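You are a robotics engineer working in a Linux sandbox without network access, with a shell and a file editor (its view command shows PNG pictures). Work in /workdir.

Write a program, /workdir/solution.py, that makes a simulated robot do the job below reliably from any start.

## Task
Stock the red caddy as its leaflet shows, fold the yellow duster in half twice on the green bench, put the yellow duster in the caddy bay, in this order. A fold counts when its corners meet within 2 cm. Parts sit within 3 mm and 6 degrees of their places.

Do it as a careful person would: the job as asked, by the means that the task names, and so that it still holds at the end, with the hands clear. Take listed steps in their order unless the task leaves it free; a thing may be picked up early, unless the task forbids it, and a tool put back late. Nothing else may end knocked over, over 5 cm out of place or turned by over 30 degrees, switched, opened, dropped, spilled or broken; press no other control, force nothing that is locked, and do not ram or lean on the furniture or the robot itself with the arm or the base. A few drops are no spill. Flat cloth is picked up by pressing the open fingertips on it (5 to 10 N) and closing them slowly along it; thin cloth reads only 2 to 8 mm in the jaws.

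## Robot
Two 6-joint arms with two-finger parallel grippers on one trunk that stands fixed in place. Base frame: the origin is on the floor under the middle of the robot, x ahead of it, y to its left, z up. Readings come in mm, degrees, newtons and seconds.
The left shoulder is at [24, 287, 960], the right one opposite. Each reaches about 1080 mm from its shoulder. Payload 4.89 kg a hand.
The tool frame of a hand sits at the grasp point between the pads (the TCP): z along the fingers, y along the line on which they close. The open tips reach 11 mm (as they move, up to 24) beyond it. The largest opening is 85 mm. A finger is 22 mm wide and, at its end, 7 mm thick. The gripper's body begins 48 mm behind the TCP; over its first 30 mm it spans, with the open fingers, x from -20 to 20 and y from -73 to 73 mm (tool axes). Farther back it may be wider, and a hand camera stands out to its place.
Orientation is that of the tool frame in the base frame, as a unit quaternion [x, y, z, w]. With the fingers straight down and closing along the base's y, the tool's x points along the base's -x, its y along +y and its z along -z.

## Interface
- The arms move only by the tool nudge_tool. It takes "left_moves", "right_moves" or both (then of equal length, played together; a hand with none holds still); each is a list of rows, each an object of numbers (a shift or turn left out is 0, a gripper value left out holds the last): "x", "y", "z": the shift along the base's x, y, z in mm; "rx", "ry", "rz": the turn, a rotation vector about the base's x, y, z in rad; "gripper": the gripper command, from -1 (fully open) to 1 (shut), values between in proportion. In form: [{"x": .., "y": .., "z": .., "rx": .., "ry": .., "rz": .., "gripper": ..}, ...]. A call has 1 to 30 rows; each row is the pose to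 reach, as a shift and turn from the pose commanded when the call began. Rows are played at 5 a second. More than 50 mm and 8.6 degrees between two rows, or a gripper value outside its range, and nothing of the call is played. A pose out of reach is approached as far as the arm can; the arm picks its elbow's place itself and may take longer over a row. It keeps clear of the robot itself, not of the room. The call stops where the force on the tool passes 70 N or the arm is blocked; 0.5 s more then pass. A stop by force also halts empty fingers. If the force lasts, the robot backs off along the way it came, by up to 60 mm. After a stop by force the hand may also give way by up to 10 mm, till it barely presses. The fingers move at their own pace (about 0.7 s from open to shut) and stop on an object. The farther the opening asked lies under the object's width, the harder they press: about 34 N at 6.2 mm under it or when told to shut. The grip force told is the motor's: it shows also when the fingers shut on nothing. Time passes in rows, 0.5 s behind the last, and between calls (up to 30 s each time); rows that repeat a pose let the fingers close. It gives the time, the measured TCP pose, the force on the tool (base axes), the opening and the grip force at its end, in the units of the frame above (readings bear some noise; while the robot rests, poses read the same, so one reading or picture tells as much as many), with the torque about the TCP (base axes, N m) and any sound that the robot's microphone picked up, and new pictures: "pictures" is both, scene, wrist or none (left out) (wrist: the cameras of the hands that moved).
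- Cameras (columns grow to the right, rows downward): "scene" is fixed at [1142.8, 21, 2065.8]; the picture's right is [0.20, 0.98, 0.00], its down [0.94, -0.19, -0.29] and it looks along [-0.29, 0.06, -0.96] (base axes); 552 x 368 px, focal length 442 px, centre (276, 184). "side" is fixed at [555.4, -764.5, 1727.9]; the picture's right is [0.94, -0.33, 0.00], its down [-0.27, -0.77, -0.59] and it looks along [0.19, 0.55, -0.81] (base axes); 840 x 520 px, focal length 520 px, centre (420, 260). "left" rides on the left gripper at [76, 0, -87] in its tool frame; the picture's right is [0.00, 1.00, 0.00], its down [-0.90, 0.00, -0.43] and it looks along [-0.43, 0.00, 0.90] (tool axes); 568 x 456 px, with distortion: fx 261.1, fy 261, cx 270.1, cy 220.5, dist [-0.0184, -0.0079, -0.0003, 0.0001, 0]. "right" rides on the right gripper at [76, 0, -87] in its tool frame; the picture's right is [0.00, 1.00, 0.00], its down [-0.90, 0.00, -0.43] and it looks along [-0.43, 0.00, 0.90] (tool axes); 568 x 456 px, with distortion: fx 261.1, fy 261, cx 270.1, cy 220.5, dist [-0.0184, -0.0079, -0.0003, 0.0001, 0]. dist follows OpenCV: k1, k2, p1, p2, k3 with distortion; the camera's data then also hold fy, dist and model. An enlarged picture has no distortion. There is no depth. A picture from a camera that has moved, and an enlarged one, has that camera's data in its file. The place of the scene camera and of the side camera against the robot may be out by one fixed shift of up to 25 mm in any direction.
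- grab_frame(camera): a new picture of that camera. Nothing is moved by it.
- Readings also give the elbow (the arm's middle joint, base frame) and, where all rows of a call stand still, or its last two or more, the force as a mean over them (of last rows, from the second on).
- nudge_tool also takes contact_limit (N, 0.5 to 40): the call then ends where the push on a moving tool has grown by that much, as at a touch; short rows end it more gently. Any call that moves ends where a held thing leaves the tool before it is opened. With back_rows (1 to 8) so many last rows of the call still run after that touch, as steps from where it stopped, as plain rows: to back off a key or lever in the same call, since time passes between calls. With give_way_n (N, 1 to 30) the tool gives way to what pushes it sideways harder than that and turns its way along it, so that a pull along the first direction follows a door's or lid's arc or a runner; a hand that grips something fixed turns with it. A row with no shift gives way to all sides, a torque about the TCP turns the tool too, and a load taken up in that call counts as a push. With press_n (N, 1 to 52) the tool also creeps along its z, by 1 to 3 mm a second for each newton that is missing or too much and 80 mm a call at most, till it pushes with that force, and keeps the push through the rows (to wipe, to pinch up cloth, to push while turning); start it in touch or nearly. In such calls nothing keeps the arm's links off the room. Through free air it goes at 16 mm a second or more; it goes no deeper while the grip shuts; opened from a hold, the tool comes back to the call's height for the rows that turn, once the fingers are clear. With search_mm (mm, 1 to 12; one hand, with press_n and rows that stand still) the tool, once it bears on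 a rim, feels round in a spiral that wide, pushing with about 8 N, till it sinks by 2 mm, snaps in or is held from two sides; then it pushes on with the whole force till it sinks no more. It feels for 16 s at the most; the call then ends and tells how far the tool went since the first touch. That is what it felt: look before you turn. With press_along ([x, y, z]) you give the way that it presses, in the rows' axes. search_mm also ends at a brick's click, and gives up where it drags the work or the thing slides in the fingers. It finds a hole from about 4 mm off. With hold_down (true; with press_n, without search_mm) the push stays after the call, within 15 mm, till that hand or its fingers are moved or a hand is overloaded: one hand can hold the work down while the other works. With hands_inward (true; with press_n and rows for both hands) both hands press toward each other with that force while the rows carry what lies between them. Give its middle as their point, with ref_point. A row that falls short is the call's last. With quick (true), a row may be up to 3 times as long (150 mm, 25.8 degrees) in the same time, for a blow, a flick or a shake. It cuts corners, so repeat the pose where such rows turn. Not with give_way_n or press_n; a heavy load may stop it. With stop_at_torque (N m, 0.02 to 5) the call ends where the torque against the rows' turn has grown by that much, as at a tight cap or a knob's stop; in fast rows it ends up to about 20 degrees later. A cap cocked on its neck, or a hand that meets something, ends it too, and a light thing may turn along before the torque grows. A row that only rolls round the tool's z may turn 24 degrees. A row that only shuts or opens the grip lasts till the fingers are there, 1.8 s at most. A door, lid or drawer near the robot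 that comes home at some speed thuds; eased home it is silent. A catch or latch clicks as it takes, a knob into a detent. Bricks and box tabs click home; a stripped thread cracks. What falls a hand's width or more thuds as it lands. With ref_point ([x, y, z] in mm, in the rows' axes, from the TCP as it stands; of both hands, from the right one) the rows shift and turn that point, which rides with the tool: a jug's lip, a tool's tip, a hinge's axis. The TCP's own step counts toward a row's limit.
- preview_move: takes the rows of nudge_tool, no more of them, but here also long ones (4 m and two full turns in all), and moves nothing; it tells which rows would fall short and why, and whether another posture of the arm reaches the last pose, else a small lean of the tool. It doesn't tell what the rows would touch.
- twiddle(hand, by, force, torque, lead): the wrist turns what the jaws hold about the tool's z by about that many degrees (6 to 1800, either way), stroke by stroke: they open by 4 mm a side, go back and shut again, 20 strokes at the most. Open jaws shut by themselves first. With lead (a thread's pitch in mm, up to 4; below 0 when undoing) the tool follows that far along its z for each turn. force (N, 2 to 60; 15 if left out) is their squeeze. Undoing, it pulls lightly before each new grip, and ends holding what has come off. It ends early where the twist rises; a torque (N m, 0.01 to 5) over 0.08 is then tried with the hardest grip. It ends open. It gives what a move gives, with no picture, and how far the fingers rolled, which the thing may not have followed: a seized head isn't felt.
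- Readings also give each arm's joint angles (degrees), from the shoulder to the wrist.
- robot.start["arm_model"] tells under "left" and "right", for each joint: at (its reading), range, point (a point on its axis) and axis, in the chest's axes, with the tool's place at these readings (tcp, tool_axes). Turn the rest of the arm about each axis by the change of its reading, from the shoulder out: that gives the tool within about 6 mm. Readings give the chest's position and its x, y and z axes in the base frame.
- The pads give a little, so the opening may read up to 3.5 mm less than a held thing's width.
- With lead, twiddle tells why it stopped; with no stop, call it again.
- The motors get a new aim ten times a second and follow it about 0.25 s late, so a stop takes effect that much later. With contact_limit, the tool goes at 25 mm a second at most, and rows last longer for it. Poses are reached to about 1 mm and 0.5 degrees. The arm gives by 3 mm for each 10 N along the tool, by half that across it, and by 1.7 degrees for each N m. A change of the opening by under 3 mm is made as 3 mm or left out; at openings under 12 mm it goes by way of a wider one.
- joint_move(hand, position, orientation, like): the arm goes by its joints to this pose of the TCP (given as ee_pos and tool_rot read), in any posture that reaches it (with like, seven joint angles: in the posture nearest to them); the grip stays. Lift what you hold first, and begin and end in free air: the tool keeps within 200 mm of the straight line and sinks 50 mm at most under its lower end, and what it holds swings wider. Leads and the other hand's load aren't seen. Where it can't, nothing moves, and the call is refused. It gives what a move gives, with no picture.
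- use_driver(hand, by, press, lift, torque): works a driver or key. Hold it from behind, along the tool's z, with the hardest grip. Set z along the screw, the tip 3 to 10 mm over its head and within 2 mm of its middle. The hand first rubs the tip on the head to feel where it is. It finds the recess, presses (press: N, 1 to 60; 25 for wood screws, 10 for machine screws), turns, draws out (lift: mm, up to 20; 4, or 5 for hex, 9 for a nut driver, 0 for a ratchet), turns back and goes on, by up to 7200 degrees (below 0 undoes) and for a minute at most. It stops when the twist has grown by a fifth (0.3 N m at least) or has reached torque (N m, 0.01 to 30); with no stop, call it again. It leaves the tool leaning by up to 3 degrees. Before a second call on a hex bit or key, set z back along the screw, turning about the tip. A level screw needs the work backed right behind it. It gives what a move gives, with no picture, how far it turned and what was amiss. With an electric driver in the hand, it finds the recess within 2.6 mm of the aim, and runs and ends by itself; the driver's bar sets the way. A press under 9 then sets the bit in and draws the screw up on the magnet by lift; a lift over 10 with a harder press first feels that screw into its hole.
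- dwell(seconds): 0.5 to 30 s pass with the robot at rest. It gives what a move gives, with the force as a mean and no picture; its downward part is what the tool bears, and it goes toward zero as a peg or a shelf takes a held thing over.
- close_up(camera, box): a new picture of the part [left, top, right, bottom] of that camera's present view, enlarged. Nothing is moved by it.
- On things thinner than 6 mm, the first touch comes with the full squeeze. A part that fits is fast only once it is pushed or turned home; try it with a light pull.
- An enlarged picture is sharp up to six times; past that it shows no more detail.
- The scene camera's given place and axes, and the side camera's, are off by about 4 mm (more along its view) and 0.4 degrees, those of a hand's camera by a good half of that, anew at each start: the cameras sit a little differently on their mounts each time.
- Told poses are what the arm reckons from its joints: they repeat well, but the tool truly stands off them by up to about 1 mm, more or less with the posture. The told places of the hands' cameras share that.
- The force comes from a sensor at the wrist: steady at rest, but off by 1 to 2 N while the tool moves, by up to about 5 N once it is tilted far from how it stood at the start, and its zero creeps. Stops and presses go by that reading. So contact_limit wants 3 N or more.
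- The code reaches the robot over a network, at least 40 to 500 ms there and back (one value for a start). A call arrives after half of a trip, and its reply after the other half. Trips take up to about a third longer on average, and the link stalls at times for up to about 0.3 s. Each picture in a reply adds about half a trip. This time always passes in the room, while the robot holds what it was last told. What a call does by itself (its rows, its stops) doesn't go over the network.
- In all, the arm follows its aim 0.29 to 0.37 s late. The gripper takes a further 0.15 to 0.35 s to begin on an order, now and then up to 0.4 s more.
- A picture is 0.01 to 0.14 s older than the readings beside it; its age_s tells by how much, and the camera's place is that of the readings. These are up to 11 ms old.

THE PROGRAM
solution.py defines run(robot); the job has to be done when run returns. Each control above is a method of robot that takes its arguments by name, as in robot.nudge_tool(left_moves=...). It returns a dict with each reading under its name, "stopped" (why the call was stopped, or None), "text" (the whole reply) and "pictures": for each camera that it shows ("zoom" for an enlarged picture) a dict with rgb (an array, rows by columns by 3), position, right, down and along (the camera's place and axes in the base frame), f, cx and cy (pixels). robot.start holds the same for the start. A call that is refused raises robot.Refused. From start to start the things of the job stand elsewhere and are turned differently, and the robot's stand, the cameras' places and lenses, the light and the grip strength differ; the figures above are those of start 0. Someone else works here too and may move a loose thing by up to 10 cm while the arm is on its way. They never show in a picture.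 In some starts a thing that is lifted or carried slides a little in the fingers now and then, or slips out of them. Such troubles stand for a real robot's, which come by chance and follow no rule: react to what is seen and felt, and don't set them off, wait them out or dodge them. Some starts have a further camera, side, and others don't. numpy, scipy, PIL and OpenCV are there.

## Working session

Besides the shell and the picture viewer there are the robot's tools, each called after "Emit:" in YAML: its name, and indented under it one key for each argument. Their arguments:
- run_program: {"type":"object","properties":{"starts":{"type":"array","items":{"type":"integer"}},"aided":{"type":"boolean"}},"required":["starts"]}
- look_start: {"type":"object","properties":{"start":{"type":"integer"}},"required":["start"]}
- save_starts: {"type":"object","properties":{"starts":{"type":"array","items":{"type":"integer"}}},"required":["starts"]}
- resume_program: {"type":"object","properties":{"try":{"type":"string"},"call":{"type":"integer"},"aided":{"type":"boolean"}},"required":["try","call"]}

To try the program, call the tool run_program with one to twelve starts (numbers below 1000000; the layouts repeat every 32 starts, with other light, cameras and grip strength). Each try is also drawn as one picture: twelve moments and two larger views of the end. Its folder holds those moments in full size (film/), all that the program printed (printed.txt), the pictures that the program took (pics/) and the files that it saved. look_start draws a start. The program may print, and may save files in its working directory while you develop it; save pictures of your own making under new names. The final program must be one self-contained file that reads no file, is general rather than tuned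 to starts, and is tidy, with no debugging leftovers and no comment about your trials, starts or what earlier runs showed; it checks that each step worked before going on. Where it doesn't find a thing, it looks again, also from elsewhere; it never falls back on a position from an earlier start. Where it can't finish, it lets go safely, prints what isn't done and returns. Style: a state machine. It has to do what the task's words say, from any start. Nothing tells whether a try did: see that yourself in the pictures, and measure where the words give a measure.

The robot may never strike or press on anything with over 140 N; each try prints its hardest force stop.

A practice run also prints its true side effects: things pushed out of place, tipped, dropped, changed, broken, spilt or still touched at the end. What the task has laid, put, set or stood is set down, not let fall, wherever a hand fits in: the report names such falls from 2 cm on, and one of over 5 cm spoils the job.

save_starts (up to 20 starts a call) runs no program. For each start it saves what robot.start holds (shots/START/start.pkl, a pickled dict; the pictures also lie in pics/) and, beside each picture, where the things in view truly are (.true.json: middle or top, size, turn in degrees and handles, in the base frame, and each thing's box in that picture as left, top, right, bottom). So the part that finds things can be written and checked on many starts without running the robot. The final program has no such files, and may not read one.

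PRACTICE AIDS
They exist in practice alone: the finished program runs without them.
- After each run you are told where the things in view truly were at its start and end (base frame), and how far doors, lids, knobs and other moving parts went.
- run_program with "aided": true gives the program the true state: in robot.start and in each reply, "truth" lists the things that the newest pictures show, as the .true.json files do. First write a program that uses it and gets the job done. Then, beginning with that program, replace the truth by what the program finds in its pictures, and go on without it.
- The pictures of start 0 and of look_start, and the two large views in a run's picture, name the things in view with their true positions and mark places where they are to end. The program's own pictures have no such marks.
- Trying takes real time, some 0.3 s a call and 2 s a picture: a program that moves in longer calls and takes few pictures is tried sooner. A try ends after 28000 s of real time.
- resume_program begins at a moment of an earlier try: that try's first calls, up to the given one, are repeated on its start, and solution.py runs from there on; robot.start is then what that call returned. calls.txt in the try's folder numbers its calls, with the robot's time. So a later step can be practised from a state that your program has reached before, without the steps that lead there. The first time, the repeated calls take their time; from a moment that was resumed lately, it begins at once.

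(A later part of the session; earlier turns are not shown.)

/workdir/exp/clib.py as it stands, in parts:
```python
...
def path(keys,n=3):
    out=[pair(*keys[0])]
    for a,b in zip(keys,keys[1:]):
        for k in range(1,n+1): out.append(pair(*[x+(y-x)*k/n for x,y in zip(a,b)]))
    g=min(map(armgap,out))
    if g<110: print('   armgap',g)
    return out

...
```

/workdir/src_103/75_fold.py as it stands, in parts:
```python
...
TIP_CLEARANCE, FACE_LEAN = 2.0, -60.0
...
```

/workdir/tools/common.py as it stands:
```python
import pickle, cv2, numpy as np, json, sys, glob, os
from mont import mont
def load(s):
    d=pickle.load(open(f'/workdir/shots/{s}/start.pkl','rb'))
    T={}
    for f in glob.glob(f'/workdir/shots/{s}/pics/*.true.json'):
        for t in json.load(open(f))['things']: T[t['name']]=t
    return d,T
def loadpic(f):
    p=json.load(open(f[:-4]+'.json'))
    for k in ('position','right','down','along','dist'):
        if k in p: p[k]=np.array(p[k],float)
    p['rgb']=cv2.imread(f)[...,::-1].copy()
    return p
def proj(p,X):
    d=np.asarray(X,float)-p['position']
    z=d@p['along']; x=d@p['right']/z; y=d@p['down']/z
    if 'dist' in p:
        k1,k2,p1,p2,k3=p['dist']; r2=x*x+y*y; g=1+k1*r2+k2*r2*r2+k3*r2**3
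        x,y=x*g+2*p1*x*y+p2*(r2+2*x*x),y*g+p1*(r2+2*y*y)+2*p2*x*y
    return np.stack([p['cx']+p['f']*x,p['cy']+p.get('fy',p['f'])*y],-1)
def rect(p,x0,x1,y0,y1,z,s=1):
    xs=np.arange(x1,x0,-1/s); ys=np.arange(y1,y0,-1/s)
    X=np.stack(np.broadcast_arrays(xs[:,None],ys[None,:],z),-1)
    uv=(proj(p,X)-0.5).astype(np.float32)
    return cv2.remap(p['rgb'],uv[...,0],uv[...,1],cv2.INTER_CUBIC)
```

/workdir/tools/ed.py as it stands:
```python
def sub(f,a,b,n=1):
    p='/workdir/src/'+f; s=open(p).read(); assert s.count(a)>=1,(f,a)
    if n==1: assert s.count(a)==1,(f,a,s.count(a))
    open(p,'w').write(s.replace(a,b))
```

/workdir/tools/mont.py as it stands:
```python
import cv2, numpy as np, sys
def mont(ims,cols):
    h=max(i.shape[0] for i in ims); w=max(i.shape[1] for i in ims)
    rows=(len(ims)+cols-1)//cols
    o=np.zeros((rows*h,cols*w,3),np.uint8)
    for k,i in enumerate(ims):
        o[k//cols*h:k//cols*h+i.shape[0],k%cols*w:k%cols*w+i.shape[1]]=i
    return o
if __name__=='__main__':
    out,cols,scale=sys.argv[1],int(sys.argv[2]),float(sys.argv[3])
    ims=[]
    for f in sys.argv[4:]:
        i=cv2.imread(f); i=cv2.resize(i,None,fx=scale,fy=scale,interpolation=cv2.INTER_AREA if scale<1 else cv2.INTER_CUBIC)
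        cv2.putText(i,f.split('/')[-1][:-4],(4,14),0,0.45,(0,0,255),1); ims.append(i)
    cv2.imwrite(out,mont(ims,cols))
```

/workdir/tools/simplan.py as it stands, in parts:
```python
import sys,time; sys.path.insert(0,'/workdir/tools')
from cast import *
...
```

Emit:
run_program:
  starts: [4022,4023,4024,4025,4026,4027,4028,4029,4030,4031]
  aided: false

```text
start 4022: the program ran to its end; ended at 559 s after 208 calls; force stops 0; side effects: none; picture: runs/107_start4022/film.png
truly, at the start (base frame, mm): oil dropper middle [717.0, -338.0, 791.0], turned 61.0 degrees; thread locker middle [768.0, 7.0, 775.0], turned -81.0 degrees; grease pot middle [682.0, -171.0, 767.0], turned 178.0 degrees; sealant stick middle [715.0, -236.0, 777.0], turned -5.0 degrees; leak tester middle [823.0, 41.0, 787.0], turned -82.0 degrees; graphite puffer middle [662.0, -38.0, 778.0], turned 28.0 degrees; yellow duster middle [852.0, 242.0, 742.0], its own corners [[751.0, 413.0, 741.0], [674.0, 166.0, 741.0], [947.0, 56.0, 741.0], [1037.0, 338.0, 741.0]], 94% lying open; green bench top [996.0, 110.0, 740.0], turned -90.0 degrees; caddy bay top [873.0, -190.0, 744.0], turned -90.0 degrees
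truly, at the end (base frame, mm): oil dropper middle [1016.0, -66.0, 795.0], turned -75.0 degrees; thread locker middle [1015.0, -110.0, 779.0], turned -57.0 degrees; grease pot middle [1015.0, -160.0, 771.0], turned 89.0 degrees; sealant stick middle [1015.0, -213.0, 781.0], turned -116.0 degrees; leak tester middle [1015.0, -263.0, 791.0], turned -65.0 degrees; graphite puffer middle [1016.0, -315.0, 782.0], turned -108.0 degrees; yellow duster middle [864.0, -177.0, 747.0], its own corners [[783.0, -112.0, 746.0], [794.0, -104.0, 750.0], [791.0, -117.0, 754.0], [789.0, -110.0, 745.0]], 27% lying open; green bench top [996.0, 110.0, 740.0], turned -90.0 degrees; caddy bay top [873.0, -190.0, 744.0], turned -90.0 degrees
The job is done.

start 4023: the program ran to its end; ended at 478 s after 205 calls; force stops 0; side effects: none; picture: runs/107_start4023/film.png
truly, at the start (base frame, mm): oil dropper middle [650.0, -415.0, 791.0], turned -112.0 degrees; thread locker middle [639.0, -153.0, 775.0], turned -26.0 degrees; grease pot middle [749.0, -468.0, 767.0], turned 96.0 degrees; sealant stick middle [618.0, 36.0, 777.0], turned -19.0 degrees; leak tester middle [668.0, -84.0, 787.0], turned -83.0 degrees; graphite puffer middle [636.0, -317.0, 778.0], turned 119.0 degrees; yellow duster middle [788.0, 217.0, 742.0], its own corners [[647.0, 357.0, 741.0], [634.0, 98.0, 741.0], [926.0, 61.0, 741.0], [943.0, 356.0, 741.0]], 94% lying open; green bench top [946.0, 60.0, 740.0], turned -90.0 degrees; caddy bay top [823.0, -240.0, 744.0], turned -90.0 degrees; red caddy middle [856.0, -240.0, 753.0], turned -90.0 degrees
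truly, at the end (base frame, mm): oil dropper middle [965.0, -117.0, 795.0], turned 112.0 degrees; thread locker middle [965.0, -161.0, 779.0], turned 29.0 degrees; grease pot middle [965.0, -211.0, 771.0], turned -16.0 degrees; sealant stick middle [965.0, -263.0, 781.0], turned 69.0 degrees; leak tester middle [965.0, -313.0, 791.0], turned 141.0 degrees; graphite puffer middle [965.0, -365.0, 782.0], turned 22.0 degrees; yellow duster middle [813.0, -244.0, 748.0], its own corners [[742.0, -175.0, 746.0], [744.0, -170.0, 752.0], [743.0, -175.0, 754.0], [740.0, -176.0, 745.0]], 27% lying open; green bench top [946.0, 60.0, 740.0], turned -90.0 degrees; caddy bay top [823.0, -240.0, 744.0], turned -90.0 degrees
The job is done.

start 4024: the program ran to its end; ended at 628 s after 218 calls; force stops 0; side effects: none; picture: runs/107_start4024/film.png
truly, at the start (base frame, mm): oil dropper middle [668.0, -235.0, 791.0], turned -11.0 degrees; thread locker middle [662.0, -332.0, 775.0], turned 86.0 degrees; grease pot middle [658.0, -26.0, 767.0], turned 49.0 degrees; sealant stick middle [726.0, -342.0, 777.0], turned 13.0 degrees; leak tester middle [731.0, 51.0, 787.0], turned -91.0 degrees; graphite puffer middle [619.0, 217.0, 778.0], turned -159.0 degrees; yellow duster middle [848.0, 255.0, 742.0], its own corners [[690.0, 376.0, 741.0], [710.0, 118.0, 741.0], [1005.0, 118.0, 741.0], [984.0, 413.0, 741.0]], 94% lying open; green bench top [946.0, 160.0, 740.0], turned -90.0 degrees; caddy bay top [823.0, -140.0, 744.0], turned -90.0 degrees
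truly, at the end (base frame, mm): oil dropper middle [964.0, -16.0, 795.0], turned -163.0 degrees; thread locker middle [965.0, -60.0, 779.0], turned -10.0 degrees; grease pot middle [964.0, -110.0, 771.0], turned -95.0 degrees; sealant stick middle [965.0, -163.0, 781.0], turned -75.0 degrees; leak tester middle [965.0, -213.0, 791.0], turned -75.0 degrees; graphite puffer middle [965.0, -267.0, 782.0], turned -143.0 degrees; yellow duster middle [810.0, -144.0, 748.0], its own corners [[733.0, -79.0, 746.0], [742.0, -69.0, 748.0], [740.0, -74.0, 751.0], [738.0, -78.0, 745.0]], 27% lying open; green bench top [946.0, 160.0, 740.0], turned -90.0 degrees; caddy bay top [823.0, -140.0, 744.0], turned -90.0 degrees
The job is done.

start 4025: the program ran to its end; ended at 546 s after 208 calls; force stops 0; side effects: none; picture: runs/107_start4025/film.png
truly, at the start (base frame, mm): oil dropper middle [630.0, -527.0, 791.0], turned 49.0 degrees; thread locker middle [764.0, -83.0, 775.0], turned -167.0 degrees; grease pot middle [654.0, -307.0, 767.0], turned -75.0 degrees; sealant stick middle [669.0, -372.0, 777.0], turned -87.0 degrees; leak tester middle [648.0, -125.0, 787.0], turned 58.0 degrees; graphite puffer middle [763.0, -510.0, 778.0], turned 136.0 degrees; yellow duster middle [817.0, 187.0, 742.0], its own corners [[650.0, 296.0, 741.0], [690.0, 40.0, 741.0], [984.0, 62.0, 741.0], [940.0, 355.0, 741.0]], 94% lying open; green bench top [946.0, 10.0, 740.0], turned -90.0 degrees; caddy bay top [824.0, -290.0, 744.0], turned -90.0 degrees; red caddy middle [856.0, -290.0, 753.0], turned -90.0 degrees
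truly, at the end (base frame, mm): oil dropper middle [965.0, -166.0, 795.0], turned -79.0 degrees; thread locker middle [964.0, -211.0, 779.0], turned -119.0 degrees; grease pot middle [965.0, -260.0, 771.0], turned 109.0 degrees; sealant stick middle [966.0, -313.0, 781.0], turned 41.0 degrees; leak tester middle [965.0, -362.0, 791.0], turned -79.0 degrees; graphite puffer middle [965.0, -414.0, 782.0], turned 47.0 degrees; yellow duster middle [813.0, -245.0, 748.0], its own corners [[742.0, -176.0, 747.0], [744.0, -172.0, 752.0], [742.0, -177.0, 754.0], [741.0, -177.0, 745.0]], 27% lying open; green bench top [946.0, 10.0, 740.0], turned -90.0 degrees; caddy bay top [824.0, -290.0, 744.0], turned -90.0 degrees
The job is done.

start 4026: the program ran to its end; ended at 543 s after 205 calls; force stops 0; side effects: none; picture: runs/107_start4026/film.png
truly, at the start (base frame, mm): oil dropper middle [702.0, -403.0, 791.0], turned 31.0 degrees; thread locker middle [804.0, -499.0, 775.0], turned 57.0 degrees; grease pot middle [708.0, -336.0, 767.0], turned 89.0 degrees; sealant stick middle [775.0, -65.0, 777.0], turned -83.0 degrees; leak tester middle [681.0, -123.0, 787.0], turned 40.0 degrees; graphite puffer middle [863.0, -53.0, 778.0], turned 72.0 degrees; yellow duster middle [849.0, 144.0, 742.0], its own corners [[671.0, 232.0, 741.0], [741.0, -17.0, 741.0], [1029.0, 40.0, 741.0], [951.0, 325.0, 741.0]], 94% lying open; green bench top [996.0, 10.0, 740.0], turned -90.0 degrees; caddy bay top [874.0, -290.0, 744.0], turned -90.0 degrees; red caddy middle [906.0, -290.0, 753.0], turned -90.0 degrees
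truly, at the end (base frame, mm): oil dropper middle [1016.0, -166.0, 795.0], turned -65.0 degrees; thread locker middle [1016.0, -209.0, 779.0], turned -32.0 degrees; grease pot middle [1016.0, -259.0, 771.0], turned -31.0 degrees; sealant stick middle [1014.0, -311.0, 781.0], turned -50.0 degrees; leak tester middle [1015.0, -361.0, 791.0], turned -96.0 degrees; graphite puffer middle [1014.0, -414.0, 782.0], turned 96.0 degrees; yellow duster middle [863.0, -242.0, 748.0], its own corners [[788.0, -176.0, 747.0], [793.0, -169.0, 749.0], [792.0, -173.0, 751.0], [792.0, -176.0, 745.0]], 27% lying open; green bench top [996.0, 10.0, 740.0], turned -90.0 degrees; caddy bay top [874.0, -290.0, 744.0], turned -90.0 degrees
The job is done.

start 4027: the program ran to its end; ended at 460 s after 197 calls; force stops 0; side effects: none; picture: runs/107_start4027/film.png
truly, at the start (base frame, mm): oil dropper middle [796.0, -290.0, 791.0], turned 132.0 degrees; thread locker middle [704.0, -111.0, 775.0], turned -34.0 degrees; grease pot middle [715.0, 23.0, 767.0], turned -84.0 degrees; sealant stick middle [681.0, -178.0, 777.0], turned 81.0 degrees; leak tester middle [852.0, 136.0, 787.0], turned -69.0 degrees; graphite puffer middle [755.0, 95.0, 778.0], turned 126.0 degrees; yellow duster middle [848.0, 339.0, 742.0], its own corners [[669.0, 426.0, 741.0], [741.0, 177.0, 741.0], [1029.0, 236.0, 741.0], [949.0, 521.0, 741.0]], 94% lying open; green bench top [996.0, 210.0, 740.0], turned -90.0 degrees; caddy bay top [873.0, -90.0, 744.0], turned -90.0 degrees
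truly, at the end (base frame, mm): oil dropper middle [1015.0, 33.0, 795.0], turned 148.0 degrees; thread locker middle [1014.0, -11.0, 779.0], turned -178.0 degrees; grease pot middle [1016.0, -60.0, 771.0], turned -72.0 degrees; sealant stick middle [1015.0, -112.0, 781.0], turned -39.0 degrees; leak tester middle [1015.0, -162.0, 791.0], turned -53.0 degrees; graphite puffer middle [1015.0, -216.0, 782.0], turned 143.0 degrees; yellow duster middle [864.0, -99.0, 748.0], its own corners [[785.0, -33.0, 746.0], [799.0, -19.0, 749.0], [798.0, -31.0, 753.0], [792.0, -30.0, 746.0]], 27% lying open; green bench top [996.0, 210.0, 740.0], turned -90.0 degrees; caddy bay top [873.0, -90.0, 744.0], turned -90.0 degrees
The job is done.

start 4028: the program ran to its end; ended at 708 s after 249 calls; force stops 0; side effects: none; picture: runs/107_start4028/film.png
truly, at the start (base frame, mm): oil dropper middle [655.0, -237.0, 791.0], turned -102.0 degrees; thread locker middle [732.0, 19.0, 775.0], turned -135.0 degrees; grease pot middle [700.0, -402.0, 767.0], turned -53.0 degrees; sealant stick middle [621.0, -85.0, 777.0], turned 128.0 degrees; leak tester middle [803.0, 10.0, 787.0], turned -120.0 degrees; graphite puffer middle [679.0, -111.0, 778.0], turned -11.0 degrees; yellow duster middle [796.0, 262.0, 742.0], its own corners [[647.0, 393.0, 741.0], [649.0, 135.0, 741.0], [943.0, 114.0, 741.0], [942.0, 410.0, 741.0]], 93% lying open; green bench top [946.0, 110.0, 740.0], turned -90.0 degrees; caddy bay top [823.0, -190.0, 744.0], turned -90.0 degrees; red caddy middle [856.0, -190.0, 753.0], turned -90.0 degrees
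truly, at the end (base frame, mm): oil dropper middle [964.0, -66.0, 795.0], turned 75.0 degrees; thread locker middle [964.0, -111.0, 779.0], turned -103.0 degrees; grease pot middle [965.0, -159.0, 771.0], turned -161.0 degrees; sealant stick middle [964.0, -212.0, 781.0], turned 24.0 degrees; leak tester middle [964.0, -262.0, 791.0], turned -104.0 degrees; graphite puffer middle [964.0, -315.0, 782.0], turned -130.0 degrees; yellow duster middle [813.0, -193.0, 748.0], its own corners [[736.0, -128.0, 746.0], [743.0, -120.0, 749.0], [742.0, -127.0, 752.0], [738.0, -127.0, 745.0]], 27% lying open; green bench top [946.0, 110.0, 740.0], turned -90.0 degrees; caddy bay top [823.0, -190.0, 744.0], turned -90.0 degrees
CARRY: stopped in row 6 (right hand): the held thing left the tool; the commanded pose is now the measured one
CARRY: stopped in row 11 (right hand): the held thing left the tool; the commanded pose is now the measured one
The job is done.

start 4029: the program ran to its end; ended at 563 s after 202 calls; force stops 0; side effects: none; picture: runs/107_start4029/film.png
truly, at the start (base frame, mm): oil dropper middle [769.0, -383.0, 791.0], turned 23.0 degrees; thread locker middle [670.0, -32.0, 775.0], turned -161.0 degrees; grease pot middle [717.0, -191.0, 767.0], turned -85.0 degrees; sealant stick middle [689.0, -341.0, 777.0], turned 48.0 degrees; leak tester middle [766.0, 28.0, 787.0], turned -100.0 degrees; graphite puffer middle [689.0, -92.0, 778.0], turned 52.0 degrees; yellow duster middle [886.0, 244.0, 742.0], its own corners [[776.0, 410.0, 741.0], [712.0, 159.0, 741.0], [990.0, 64.0, 741.0], [1065.0, 350.0, 741.0]], 94% lying open; green bench top [996.0, 110.0, 740.0], turned -90.0 degrees; caddy bay top [873.0, -190.0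, 744.0], turned -90.0 degrees
truly, at the end (base frame, mm): oil dropper middle [1015.0, -66.0, 795.0], turned -113.0 degrees; thread locker middle [1015.0, -111.0, 779.0], turned 47.0 degrees; grease pot middle [1015.0, -161.0, 771.0], turned 139.0 degrees; sealant stick middle [1014.0, -213.0, 781.0], turned -55.0 degrees; leak tester middle [1016.0, -263.0, 791.0], turned -84.0 degrees; graphite puffer middle [1016.0, -316.0, 782.0], turned -76.0 degrees; yellow duster middle [863.0, -178.0, 748.0], its own corners [[791.0, -109.0, 747.0], [795.0, -104.0, 751.0], [792.0, -109.0, 753.0], [791.0, -108.0, 745.0]], 27% lying open; green bench top [996.0, 110.0, 740.0], turned -90.0 degrees; caddy bay top [873.0, -190.0, 744.0], turned -90.0 degrees
The job is done.

start 4030: the program ran to its end; ended at 532 s after 206 calls; force stops 0; side effects: none; picture: runs/107_start4030/film.png
truly, at the start (base frame, mm): oil dropper middle [845.0, -476.0, 791.0], turned -111.0 degrees; thread locker middle [729.0, -495.0, 775.0], turned 123.0 degrees; grease pot middle [696.0, -189.0, 767.0], turned -119.0 degrees; sealant stick middle [688.0, -267.0, 777.0], turned -73.0 degrees; leak tester middle [713.0, -104.0, 787.0], turned -49.0 degrees; graphite puffer middle [861.0, -36.0, 778.0], turned -90.0 degrees; yellow duster middle [884.0, 212.0, 742.0], its own corners [[761.0, 369.0, 741.0], [717.0, 114.0, 741.0], [1002.0, 41.0, 741.0], [1055.0, 331.0, 741.0]], 94% lying open; green bench top [996.0, 60.0, 740.0], turned -90.0 degrees; caddy bay top [874.0, -240.0, 744.0], turned -90.0 degrees
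truly, at the end (base frame, mm): oil dropper middle [1016.0, -116.0, 795.0], turned -86.0 degrees; thread locker middle [1015.0, -160.0, 779.0], turned 26.0 degrees; grease pot middle [1015.0, -211.0, 771.0], turned -119.0 degrees; sealant stick middle [1015.0, -263.0, 781.0], turned 175.0 degrees; leak tester middle [1015.0, -313.0, 791.0], turned 175.0 degrees; graphite puffer middle [1015.0, -364.0, 782.0], turned -58.0 degrees; yellow duster middle [865.0, -197.0, 748.0], its own corners [[796.0, -127.0, 746.0], [795.0, -121.0, 751.0], [795.0, -126.0, 753.0], [796.0, -129.0, 745.0]], 27% lying open; green bench top [996.0, 60.0, 740.0], turned -90.0 degrees; caddy bay top [874.0, -240.0, 744.0], turned -90.0 degrees
The job is done.

start 4031: the program ran to its end; ended at 501 s after 206 calls; force stops 0; side effects: none; picture: runs/107_start4031/film.png
truly, at the start (base frame, mm): oil dropper middle [702.0, -93.0, 791.0], turned 49.0 degrees; thread locker middle [717.0, 16.0, 775.0], turned -10.0 degrees; grease pot middle [692.0, -188.0, 767.0], turned -64.0 degrees; sealant stick middle [704.0, -420.0, 777.0], turned -9.0 degrees; leak tester middle [823.0, 13.0, 787.0], turned -40.0 degrees; graphite puffer middle [673.0, -30.0, 778.0], turned -131.0 degrees; yellow duster middle [812.0, 277.0, 742.0], its own corners [[653.0, 397.0, 741.0], [675.0, 139.0, 741.0], [970.0, 141.0, 741.0], [947.0, 436.0, 741.0]], 94% lying open; green bench top [996.0, 110.0, 740.0], turned -90.0 degrees; caddy bay top [873.0, -190.0, 744.0], turned -90.0 degrees
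truly, at the end (base frame, mm): oil dropper middle [1014.0, -67.0, 795.0], turned -102.0 degrees; thread locker middle [1014.0, -111.0, 779.0], turned -108.0 degrees; grease pot middle [1014.0, -161.0, 771.0], turned 155.0 degrees; sealant stick middle [1014.0, -212.0, 781.0], turned -114.0 degrees; leak tester middle [1014.0, -263.0, 791.0], turned -24.0 degrees; graphite puffer middle [1014.0, -316.0, 782.0], turned 94.0 degrees; yellow duster middle [859.0, -191.0, 748.0], its own corners [[786.0, -123.0, 747.0], [789.0, -119.0, 751.0], [789.0, -121.0, 753.0], [786.0, -123.0, 745.0]], 26% lying open; green bench top [996.0, 110.0, 740.0], turned -90.0 degrees; caddy bay top [873.0, -190.0, 744.0], turned -90.0 degrees
The job is done.
```

```bash
cd /workdir && cp solution.py final_candidate4.py && cp -r src src_107 && sed -n 1,66p src/75_fold.py && sed -n 100,142p src/75_fold.py && sed -n 184,324p src/75_fold.py; ls runs/107_start4027/pics/*.png | tail -22 | xargs -n1 basename | tr '\n' ' '
```

```text
# ---------------------------------------------------------------- the states that fold and stow the duster

PINCH_OPENING, PINCH_FORCE = 42.0, 7.0
SHOVE_FORCE, SHOVE_INSET = 8.0, 78.0
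PAT_FORCE, PAT_SPOTS = 7.0, ((15.0, 14.0), (32.0, 12.0))  # from the corner along its hem, and in from that hem
PINCH_INSET = (16.0, 13.0)  # from the hem that is lifted, and from the side hems
WIDE_HOLD, NARROW_HOLD = 269.0, 114.0
LAYING_HEADING = -84.0
OVERHANG = 15.0  # over the bench's edge: enough to take hold of, too little to droop
TIP_CLEARANCE, FACE_LEAN = 2.0, -60.0


class Folding:
    """Folds the duster sideways, then away from the robot, and lays it in the bay.

    Open, it is pinched up by two corners. Folded, it is pushed over the bench's edge
    and taken there by its faces, so that all layers are held.
    """

    def __init__(self, place):
        self.place, self.rig = place, place.rig
        self.sheet = self.last_place = None
        self.loose_corner = None  # the heading, from its middle, of the corner where the hems meet
        self.folds, self.shoves, self.flat_length, self.ruffled = 0, 0, 0.0, False

    # ---- helpers

    def carry(self, hems, width, steps=1, **options):
        self.rig.reach(hem_paths(hems, width, steps), **options)

    def holds(self, side):
        return 0.8 < self.rig.opening(side) < 15

    def check_hold(self):
        for side in SIDES:
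            if not self.holds(side):
                raise Setback(f"the {side} hand does not hold the duster")

    def stowed(self):
        """Whether the last look showed all of the duster inside the bay."""
        return bool(self.sheet) and np.all(np.abs(self.place.caddy.to_local(self.sheet.outline)[:, :2])
                                           <= np.add(BAY_HALF, 4))

    def press_on_cloth(self, sides, opening, force):
        """Let the open fingertips down until each hand bears on the duster."""
        rig = self.rig
        for _ in range(4):
            rig.grip(sides, [opening] * 7, press_n=force, press_along=DOWN)
            if all(rig.push_down(side) > force / 2 and lowest_point(rig.pose(side), opening) < BENCH_Z + 12
                   for side in sides):
                return
        raise Setback("the fingertips did not come down on the duster")

    def shut_on_cloth(self, goals=None, **options):
        """Close both jaws in even steps, and go on if cloth that shifts between them halts the call."""
        for _ in range(3):
            here = {side: self.rig.pose(side) for side in SIDES}
            opening = max(map(self.rig.opening, SIDES))
            shares = [*np.linspace(0, 1, int(opening / 4.5) + 1)[1:], 1, 1]
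            if not self.rig.play({side: [(blend(here[side], (goals or here)[side], share), (1 - share) * opening)
                                         for share in shares] for side in SIDES}, **options):
                break
        self.check_hold()

        self.place.rise(["left"], 60.0)

    def take_by_faces(self):
        """Shut both hands on the hem that stands out over the edge; gives the place between them.

        The lower fingertips first rise under the hem, so that drooping layers are lifted, not crumpled.
        """
        bench, rig, opening = self.place.bench, self.rig, 56.0
        hold = bench.at_depth((self.sheet.near_left + self.sheet.near_right) / 2, -TIP_CLEARANCE)
        sin, cos = np.sin(np.radians(-FACE_LEAN)), np.cos(np.radians(-FACE_LEAN))
        shortfall = tip_reach(0) - tip_reach(opening)

        def hem(back, height, lean):
            return Hem(hold - back * bench.inward, bench.heading, height, lean)

        def lower_tips(back, height):
            return hem(back - shortfall * sin - opening / 2 * cos, height - shortfall * cos + opening / 2 * sin,
                       FACE_LEAN)

        rig.travel(holding(hem(20, 100, -30), NARROW_HOLD), SAFE_Z, opening)
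        self.carry([hem(25, 50, -35), hem(55, 45, FACE_LEAN), lower_tips(72, -24)], NARROW_HOLD)
        self.carry([lower_tips(4, -24)], NARROW_HOLD, pace=20.0, rest=1)
        self.carry([lower_tips(4, -1)], NARROW_HOLD, pace=4.0, rest=1)
        self.shut_on_cloth(holding(hem(0, 3, FACE_LEAN), NARROW_HOLD))
        return hold

    def next_state(self):
        """What is to be done, by where the duster lies and how often it looks folded."""
        sheet, bench = self.sheet, self.place.bench
        self.last_place = sheet.middle
        if self.place.caddy.covers(sheet.middle):
            return State.INSPECT_BAY
        folds = sheet.folds()
        partly_over_edge = self.folds > 0 and bench.depth(sheet.corners).min() < 5
        if partly_over_edge and (folds is None or folds > self.folds):
            folds = self.folds
        if folds is None or bench.inset(sheet.middle) < 0:
            raise Setback("the duster does not lie flat and square on the bench")
        self.folds = folds
        if folds == 0:
            return State.PINCH_CORNERS
        return State.PAT_CORNER if self.ruffled else State.ALIGN

        """Hang the duster up, lay half of it down toward the caddy and bring the held hem back."""
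        place, rig, bench = self.place, self.rig, self.place.bench
        left, right = (rig.pose(side).pos + tip_reach(0) * rig.pose(side).rot[:, 2] for side in SIDES)
        start, heading = above((left + right) / 2, 0.0), heading_of(left_of(right - left))
        beside = max(place.caddy.to_base([0, CADDY_HALF_WIDTH, 0])[1] + 35, 80.0) + FOLDED_SIZE
        free = bench.at_depth(np.array([0.0, beside, BENCH_Z]), DUSTER_SIZE / 2 + 18)
        laying = bench.heading + LAYING_HEADING
        ends = [free + sign * DUSTER_SIZE / 2 * left_of(toward(laying)) for sign in (1, -1)]

        def hem(distance, height):
            return Hem(free + distance * toward(laying), laying, height, 0.0)

        self.carry([Hem(start, heading, 25.0, 0.0)], span(left, right), pace=12.0)
        self.carry([Hem(start, heading, 50.0, 0.0)], WIDE_HOLD, pace=12.0)
        self.check_hold()
        self.carry([Hem(start, heading, 50.0, 0.0), Hem(start + 60 * toward(heading), heading, 290.0, 0.0),
                    hem(0, 290.0)], WIDE_HOLD, 4, pace=25.0, rest=4)
        self.check_hold()
        self.last_place = free + FOLDED_SIZE / 2 * toward(laying)
        self.carry([hem(0, 290.0), hem(15, 258.0), hem(152, 120.0)], WIDE_HOLD, 3, pace=15.0)
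        for leg in (((125, 120.0), (88, 98.0), (52, 52.0)), ((23, 14.0),)):
            side_way = left_of(toward(laying))
            ends = [self.corner(side, end, sign * side_way - toward(laying), 80.0)
                    for side, end, sign in zip(SIDES, ends, (1, -1))]
            free, laying = (ends[0] + ends[1]) / 2, heading_of(left_of(ends[1] - ends[0]))
            self.check_hold()
            self.carry([hem(*place_on_leg) for place_on_leg in leg], WIDE_HOLD, pace=12.0)
        rig.grip(SIDES, [10, 20, 30, 40, 40])
        place.rise(SIDES, 80.0)
        self.folds = 1
        return State.MEASURE_DUSTER

    def align(self):
        """Turn and push the folded duster until the hem to be held stands out over the bench's edge."""
        sheet, bench = self.sheet, self.place.bench
        angle = (bench.heading - sheet.heading + 45) % 90 - 45
        if self.folds == 1:
            angle += 90 * (sheet.width > sheet.length)
        elif self.loose_corner is not None:
            angle += 90 * round(((bench.heading + 135 - self.loose_corner - angle + 180) % 360 - 180) / 90)
        spin = turn(UP, angle)
        turned = (sheet.corners - sheet.middle) @ spin.T
        near_hem = turned[np.argsort(turned @ bench.inward)[:2]].mean(axis=0)
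        half_length = np.linalg.norm(near_hem)
        if bench.depth(sheet.corners).min() > 5:
            self.flat_length = 2 * half_length
        drooping = max(self.flat_length - 2 * half_length - 5, 0.0)
        overhang = drooping - bench.depth(sheet.middle + near_hem)
        leeway = self.shoves / 2
        if abs(angle) < 3 + leeway and abs(overhang - OVERHANG) < 2 + leeway:
            self.shoves = 0
            return State.FOLD_AWAY if self.folds == 1 else State.STOW
        spot = sheet.middle + (near_hem + SHOVE_INSET * bench.inward) @ spin
        goal = bench.at_depth(spot, SHOVE_INSET + drooping - OVERHANG)
        self.shove(spot, goal, angle)
        self.shoves += 1
        self.last_place = goal + (half_length - SHOVE_INSET) * bench.inward
        if self.loose_corner is not None:
            self.loose_corner += angle
        return State.MEASURE_DUSTER

    def fold_away(self):
        """Take the near hem over to the far one."""
        sheet, bench, rig = self.sheet, self.place.bench, self.rig
        hold = self.take_by_faces()
        grip_depth = (hold - sheet.near_left) @ bench.inward
        far_hem = hold + sheet.far_left - sheet.near_left
        far_corner = sheet.far_left - 105 * bench.inward
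        self.loose_corner = bench.heading + 45

        def hem(place, distance, height, lean):
            return Hem(place + distance * bench.inward, bench.heading, height, lean)

        self.carry([hem(hold, 0, 3, FACE_LEAN), hem(hold, -10, 60, -45), hem(hold, -60, 110, -25),
                    hem(hold, -5, 150, -10)], NARROW_HOLD, 3, pace=15.0)
        for leg in (((-150, 145, -5), (-95, 115, 0), (-60, 66, 5)), ((-9 - grip_depth, 20, 12),)):
            self.check_hold()
            far_corner = self.corner("left", far_corner, bench.inward + bench.left, 70.0)
            far_hem = bench.at_depth(far_hem, bench.depth(far_corner))
            self.carry([hem(far_hem, *place) for place in leg], NARROW_HOLD, pace=12.0)
        rig.grip(SIDES, [12, 20, 30, 30])
        self.carry([hem(far_hem, 10 - grip_depth, 24, 10)], NARROW_HOLD, pace=8.0)
        self.place.rise(SIDES, 80.0)
        self.folds, self.ruffled, self.last_place = 2, True, far_hem - FOLDED_SIZE / 2 * bench.inward
        return State.MEASURE_DUSTER

    def pat_corner(self):
        """Pat flat any crease that props the layers apart where their corners meet."""
        self.ruffled = False
        corner = outermost(self.sheet.corners, toward(self.loose_corner))
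        along, inward = toward(self.loose_corner + 135), toward(self.loose_corner - 135)
        rot = tool_axes(toward(90), 0)
        spots = [corner + distance * along + inset * inward for distance, inset in PAT_SPOTS]
        self.place.go_alone("left", leaned("left", above(spots[0], 60.0), rot), 0.0)
        for spot in spots:
            self.rig.reach({"left": [leaned("left", above(spot, 42.0), rot)]})
            self.rig.move({"left": [leaned("left", above(spot, 1.5), rot)]}, pace=5.0, rest=3, contact_limit=PAT_FORCE)
            self.place.rise(["left"], 45.0)
        return State.MEASURE_DUSTER

    def stow(self):
        """Carry the duster to the bay, let its far hem touch the floor and draw it out flat backward."""
        place, bench, caddy = self.place, self.place.bench, self.place.caddy
        hanging = FOLDED_SIZE - OVERHANG + TIP_CLEARANCE

        def in_bay(distance, height, lean=-40.0):
            return Hem(caddy.to_base([distance, leftward, 0]), caddy.place[2], height, lean)

        for leftward in (0, 15, 30, 45):  # as near to the bay's middle as the left arm reaches
            if posture("left", holding(in_bay(58, hanging + 20), NARROW_HOLD)["left"]).stretch < 785:
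                break
        hold = self.take_by_faces()
        self.carry([Hem(hold, bench.heading, 3.0, FACE_LEAN), Hem(hold, bench.heading, 60.0, -45.0),
                    Hem(hold + 40 * bench.inward, bench.heading, hanging + 70, -40.0),
                    in_bay(-30, hanging + 70), in_bay(58, hanging + 20)], NARROW_HOLD, 3, pace=20.0, rest=3)
        self.check_hold()
        self.carry([in_bay(58, hanging + 20), in_bay(40, hanging - 15), in_bay(-28, 55.0),
                    in_bay(-60, 24.0, -30.0)], NARROW_HOLD, 3, pace=12.0)
        self.rig.grip(SIDES, [12, 20, 20])
        self.carry([in_bay(-62, 24.0, -5.0), in_bay(-78, 36.0, -5.0)], NARROW_HOLD, 2, pace=6.0)
        self.carry([in_bay(-78, 170.0, -20.0)], NARROW_HOLD)
        self.last_place = in_bay(0, 0).middle
        return State.INSPECT_BAY

    def inspect_bay(self):
        self.look_at_sheet(self.last_place, 320.0, FLOOR_HEIGHT + CLOTH_HEIGHT)
        if not self.stowed():
            raise Setback("the duster is not in the bay")
        return State.FINISH

    def drop_cloth(self):
        """Lower what the hands hold of the duster, open them and draw them up."""
        rig = self.rig
        if any(map(self.holds, SIDES)):
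            drop = min(lowest_point(rig.pose(side), 40.0) - self.place.caddy.ground(rig.pose(side).pos)
                       for side in SIDES) - 25
            if drop > 0:
                rig.move({side: [shifted(rig.pose(side), -drop * UP)] for side in SIDES}, pace=20.0, contact_limit=6)
        rig.grip(SIDES, [20, 40, 40, 40])
        self.place.rise(SIDES, 80.0)
        return State.MEASURE_DUSTER
117_right.png 119_right.png 122_right.png 134_right.png 138_right.png 140_scene.png 141_side.png 143_left.png 145_left.png 146_right.png 158_left.png 159_right.png 161_left.png 162_right.png 169_left.png 178_left.png 186_left.png 188_left.png 195_left.png 205_left.png 215_left.png 231_left.png 
```

```bash
cd /workdir && cat > /tmp/d5.py <<'E'
import sys; sys.path.insert(0,'/workdir/tools')
from common import *
D='/workdir/runs/107_start4027/pics/'
ims=[]
for n in ('169','178','195','205','215','231'):
    p=loadpic(D+n+'_left.png')
    r=rect(p,580,1000,-250,600,745,1).astype(int)
    m=((r[...,0]>r[...,2]+60)&(r[...,1]>r[...,2]+50)&(np.abs(r[...,0]-r[...,1])<45)).astype(np.uint8)
    k,l,s,c=cv2.connectedComponentsWithStats(m); i=1+s[1:,4].argmax()
    cx,cy=1000-c[i][1],600-c[i][0]
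    h=175 if n in('169','178') else 105
    im=rect(p,cx-h,cx+h,cy-h,cy+h,745,200/h)[:400,:400,::-1].copy(); cv2.putText(im,n,(4,14),0,.5,(0,0,255),1); ims.append(im)
cv2.imwrite('/tmp/d5.png',mont(ims,3))
E
python3 /tmp/d5.py
```

```text
(no output)
```

View /tmp/d5.png

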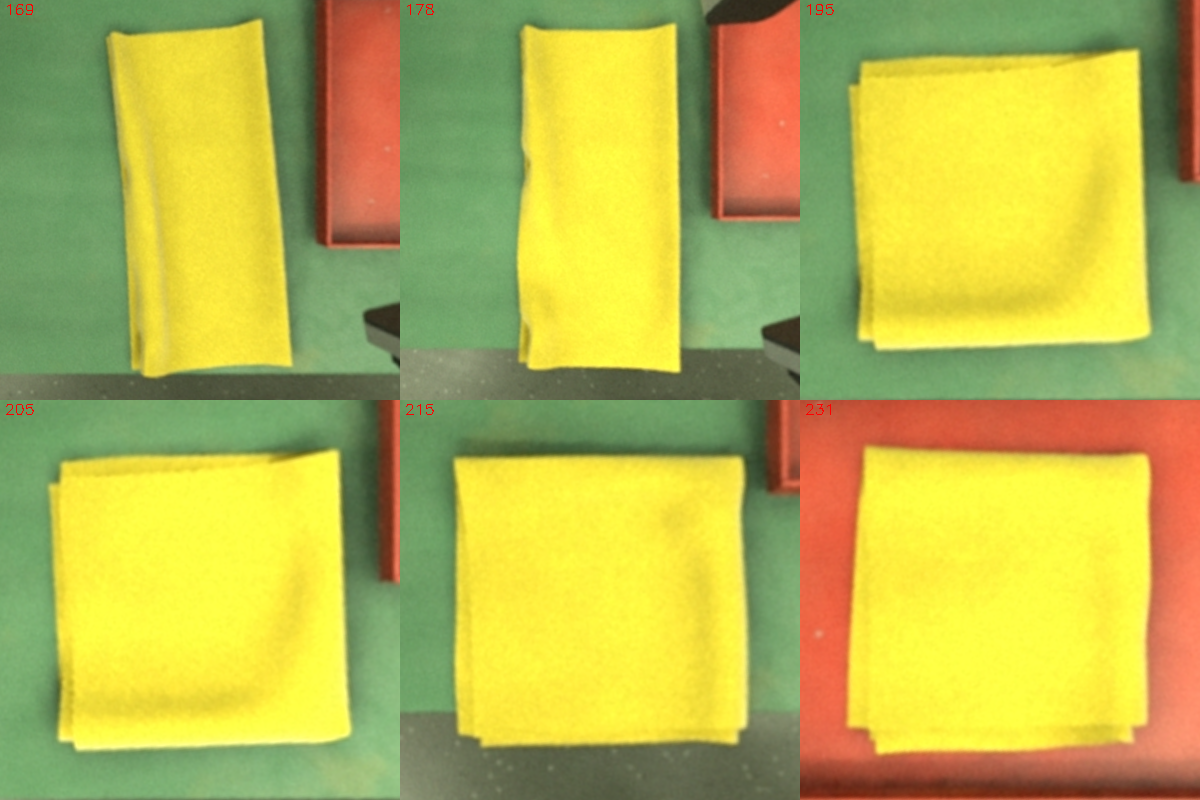

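```bash
cd /workdir && python3 - <<'E'
import sys; sys.path.insert(0,'tools')
from ed import sub
sub('75_fold.py','''TIP_CLEARANCE, FACE_LEAN = 2.0, -60.0
''','''TIP_CLEARANCE, FACE_LEAN = 2.0, -60.0
HEM_SHORT, HEM_ASIDE = 12.0, 3.0  # a hem is let go short of the far one, and toward the open side
''')
sub('75_fold.py','far_hem = hold + sheet.far_left - sheet.near_left\n','far_hem = hold + sheet.far_left - sheet.near_left + HEM_ASIDE * bench.left\n')
sub('75_fold.py','((-9 - grip_depth, 20, 12),)','((-HEM_SHORT - grip_depth, 20, 12),)')
E
diff -r src_107 src; ./mk; md5sum solution.py; awk 'length>120' solution.py | wc -l
```

```text
diff -r src_107/75_fold.py src/75_fold.py
12a13
> HEM_SHORT, HEM_ASIDE = 12.0, 3.0  # a hem is let go short of the far one, and toward the open side
250c251
<         far_hem = hold + sheet.far_left - sheet.near_left
---
>         far_hem = hold + sheet.far_left - sheet.near_left + HEM_ASIDE * bench.left
259c260
<         for leg in (((-150, 145, -5), (-95, 115, 0), (-60, 66, 5)), ((-9 - grip_depth, 20, 12),)):
---
>         for leg in (((-150, 145, -5), (-95, 115, 0), (-60, 66, 5)), ((-HEM_SHORT - grip_depth, 20, 12),)):
a6e79ff5d257c2de532b9a51cb8c377d  solution.py
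0
```

Emit:
run_program:
  starts: [4027,4022,4004,3066]
  aided: false

```text
start 4027: the program ran to its end; ended at 472 s after 208 calls; force stops 0; side effects: none; picture: runs/108_start4027/film.png
truly, at the start (base frame, mm): oil dropper middle [796.0, -290.0, 791.0], turned 132.0 degrees; thread locker middle [704.0, -111.0, 775.0], turned -34.0 degrees; grease pot middle [715.0, 23.0, 767.0], turned -84.0 degrees; sealant stick middle [681.0, -178.0, 777.0], turned 81.0 degrees; leak tester middle [852.0, 136.0, 787.0], turned -69.0 degrees; graphite puffer middle [755.0, 95.0, 778.0], turned 126.0 degrees; yellow duster middle [848.0, 339.0, 742.0], its own corners [[669.0, 426.0, 741.0], [741.0, 177.0, 741.0], [1029.0, 236.0, 741.0], [949.0, 521.0, 741.0]], 94% lying open; green bench top [996.0, 210.0, 740.0], turned -90.0 degrees; caddy bay top [873.0, -90.0, 744.0], turned -90.0 degrees
truly, at the end (base frame, mm): oil dropper middle [1014.0, 35.0, 795.0], turned 148.0 degrees; thread locker middle [1015.0, -10.0, 779.0], turned -172.0 degrees; grease pot middle [1015.0, -60.0, 771.0], turned -76.0 degrees; sealant stick middle [1015.0, -113.0, 781.0], turned -38.0 degrees; leak tester middle [1015.0, -162.0, 791.0], turned -53.0 degrees; graphite puffer middle [1014.0, -216.0, 782.0], turned 140.0 degrees; yellow duster middle [862.0, -90.0, 747.0], its own corners [[791.0, -17.0, 747.0], [793.0, -19.0, 752.0], [791.0, -24.0, 753.0], [791.0, -18.0, 745.0]], 27% lying open; green bench top [996.0, 210.0, 740.0], turned -90.0 degrees; caddy bay top [873.0, -90.0, 744.0], turned -90.0 degrees
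The job is done.

start 4022: the program ran to its end; ended at 552 s after 204 calls; force stops 0; side effects: none; picture: runs/108_start4022/film.png
truly, at the start (base frame, mm): oil dropper middle [717.0, -338.0, 791.0], turned 61.0 degrees; thread locker middle [768.0, 7.0, 775.0], turned -81.0 degrees; grease pot middle [682.0, -171.0, 767.0], turned 178.0 degrees; sealant stick middle [715.0, -236.0, 777.0], turned -5.0 degrees; leak tester middle [823.0, 41.0, 787.0], turned -82.0 degrees; graphite puffer middle [662.0, -38.0, 778.0], turned 28.0 degrees; yellow duster middle [852.0, 242.0, 742.0], its own corners [[751.0, 413.0, 741.0], [674.0, 166.0, 741.0], [947.0, 56.0, 741.0], [1037.0, 338.0, 741.0]], 94% lying open; green bench top [996.0, 110.0, 740.0], turned -90.0 degrees; caddy bay top [873.0, -190.0, 744.0], turned -90.0 degrees
truly, at the end (base frame, mm): oil dropper middle [1016.0, -66.0, 795.0], turned -75.0 degrees; thread locker middle [1015.0, -111.0, 779.0], turned -56.0 degrees; grease pot middle [1016.0, -160.0, 771.0], turned 89.0 degrees; sealant stick middle [1016.0, -212.0, 781.0], turned -116.0 degrees; leak tester middle [1015.0, -263.0, 791.0], turned -66.0 degrees; graphite puffer middle [1016.0, -315.0, 782.0], turned -108.0 degrees; yellow duster middle [864.0, -179.0, 747.0], its own corners [[786.0, -110.0, 746.0], [796.0, -104.0, 750.0], [793.0, -117.0, 753.0], [793.0, -108.0, 746.0]], 27% lying open; green bench top [996.0, 110.0, 740.0], turned -90.0 degrees; caddy bay top [873.0, -190.0, 744.0], turned -90.0 degrees
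The job is done.

start 4004: the program ran to its end; ended at 572 s after 230 calls; force stops 0; side effects: none; picture: runs/108_start4004/film.png
truly, at the start (base frame, mm): oil dropper middle [673.0, -289.0, 791.0], turned 71.0 degrees; thread locker middle [796.0, -369.0, 775.0], turned -170.0 degrees; grease pot middle [704.0, -138.0, 767.0], turned -17.0 degrees; sealant stick middle [854.0, 1.0, 777.0], turned 85.0 degrees; leak tester middle [703.0, 3.0, 787.0], turned -143.0 degrees; graphite puffer middle [726.0, -65.0, 778.0], turned 83.0 degrees; yellow duster middle [851.0, 280.0, 742.0], its own corners [[742.0, 446.0, 741.0], [676.0, 196.0, 741.0], [954.0, 99.0, 741.0], [1031.0, 384.0, 741.0]], 94% lying open; green bench top [996.0, 110.0, 740.0], turned -90.0 degrees; caddy bay top [874.0, -190.0, 744.0], turned -90.0 degrees
truly, at the end (base frame, mm): oil dropper middle [1015.0, -67.0, 795.0], turned -73.0 degrees; thread locker middle [1015.0, -111.0, 779.0], turned -103.0 degrees; grease pot middle [1016.0, -161.0, 771.0], turned -154.0 degrees; sealant stick middle [1015.0, -213.0, 781.0], turned 122.0 degrees; leak tester middle [1015.0, -263.0, 791.0], turned 138.0 degrees; graphite puffer middle [1016.0, -316.0, 782.0], turned -38.0 degrees; yellow duster middle [863.0, -177.0, 748.0], its own corners [[794.0, -108.0, 747.0], [792.0, -104.0, 751.0], [791.0, -108.0, 753.0], [794.0, -108.0, 745.0]], 27% lying open; green bench top [996.0, 110.0, 740.0], turned -90.0 degrees; caddy bay top [874.0, -190.0, 744.0], turned -90.0 degrees
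CARRY: stopped in row 15 (right hand): the held thing left the tool; the commanded pose is now the measured one
The job is done.

start 3066: the program ran to its end; ended at 550 s after 205 calls; force stops 0; side effects: none; picture: runs/108_start3066/film.png
truly, at the start (base frame, mm): oil dropper middle [702.0, -403.0, 791.0], turned 31.0 degrees; thread locker middle [804.0, -499.0, 775.0], turned 57.0 degrees; grease pot middle [708.0, -336.0, 767.0], turned 89.0 degrees; sealant stick middle [775.0, -65.0, 777.0], turned -83.0 degrees; leak tester middle [681.0, -123.0, 787.0], turned 40.0 degrees; graphite puffer middle [863.0, -53.0, 778.0], turned 72.0 degrees; yellow duster middle [849.0, 144.0, 742.0], its own corners [[671.0, 232.0, 741.0], [741.0, -17.0, 741.0], [1029.0, 40.0, 741.0], [951.0, 325.0, 741.0]], 94% lying open; green bench top [996.0, 10.0, 740.0], turned -90.0 degrees; caddy bay top [874.0, -290.0, 744.0], turned -90.0 degrees
truly, at the end (base frame, mm): oil dropper middle [1015.0, -167.0, 795.0], turned -65.0 degrees; thread locker middle [1015.0, -211.0, 779.0], turned -31.0 degrees; grease pot middle [1015.0, -261.0, 771.0], turned -31.0 degrees; sealant stick middle [1015.0, -313.0, 781.0], turned -51.0 degrees; leak tester middle [1016.0, -362.0, 791.0], turned -96.0 degrees; graphite puffer middle [1015.0, -416.0, 782.0], turned 96.0 degrees; yellow duster middle [863.0, -248.0, 748.0], its own corners [[796.0, -175.0, 746.0], [793.0, -176.0, 751.0], [791.0, -178.0, 753.0], [795.0, -176.0, 745.0]], 27% lying open; green bench top [996.0, 10.0, 740.0], turned -90.0 degrees; caddy bay top [874.0, -290.0, 744.0], turned -90.0 degrees
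The job is done.
```

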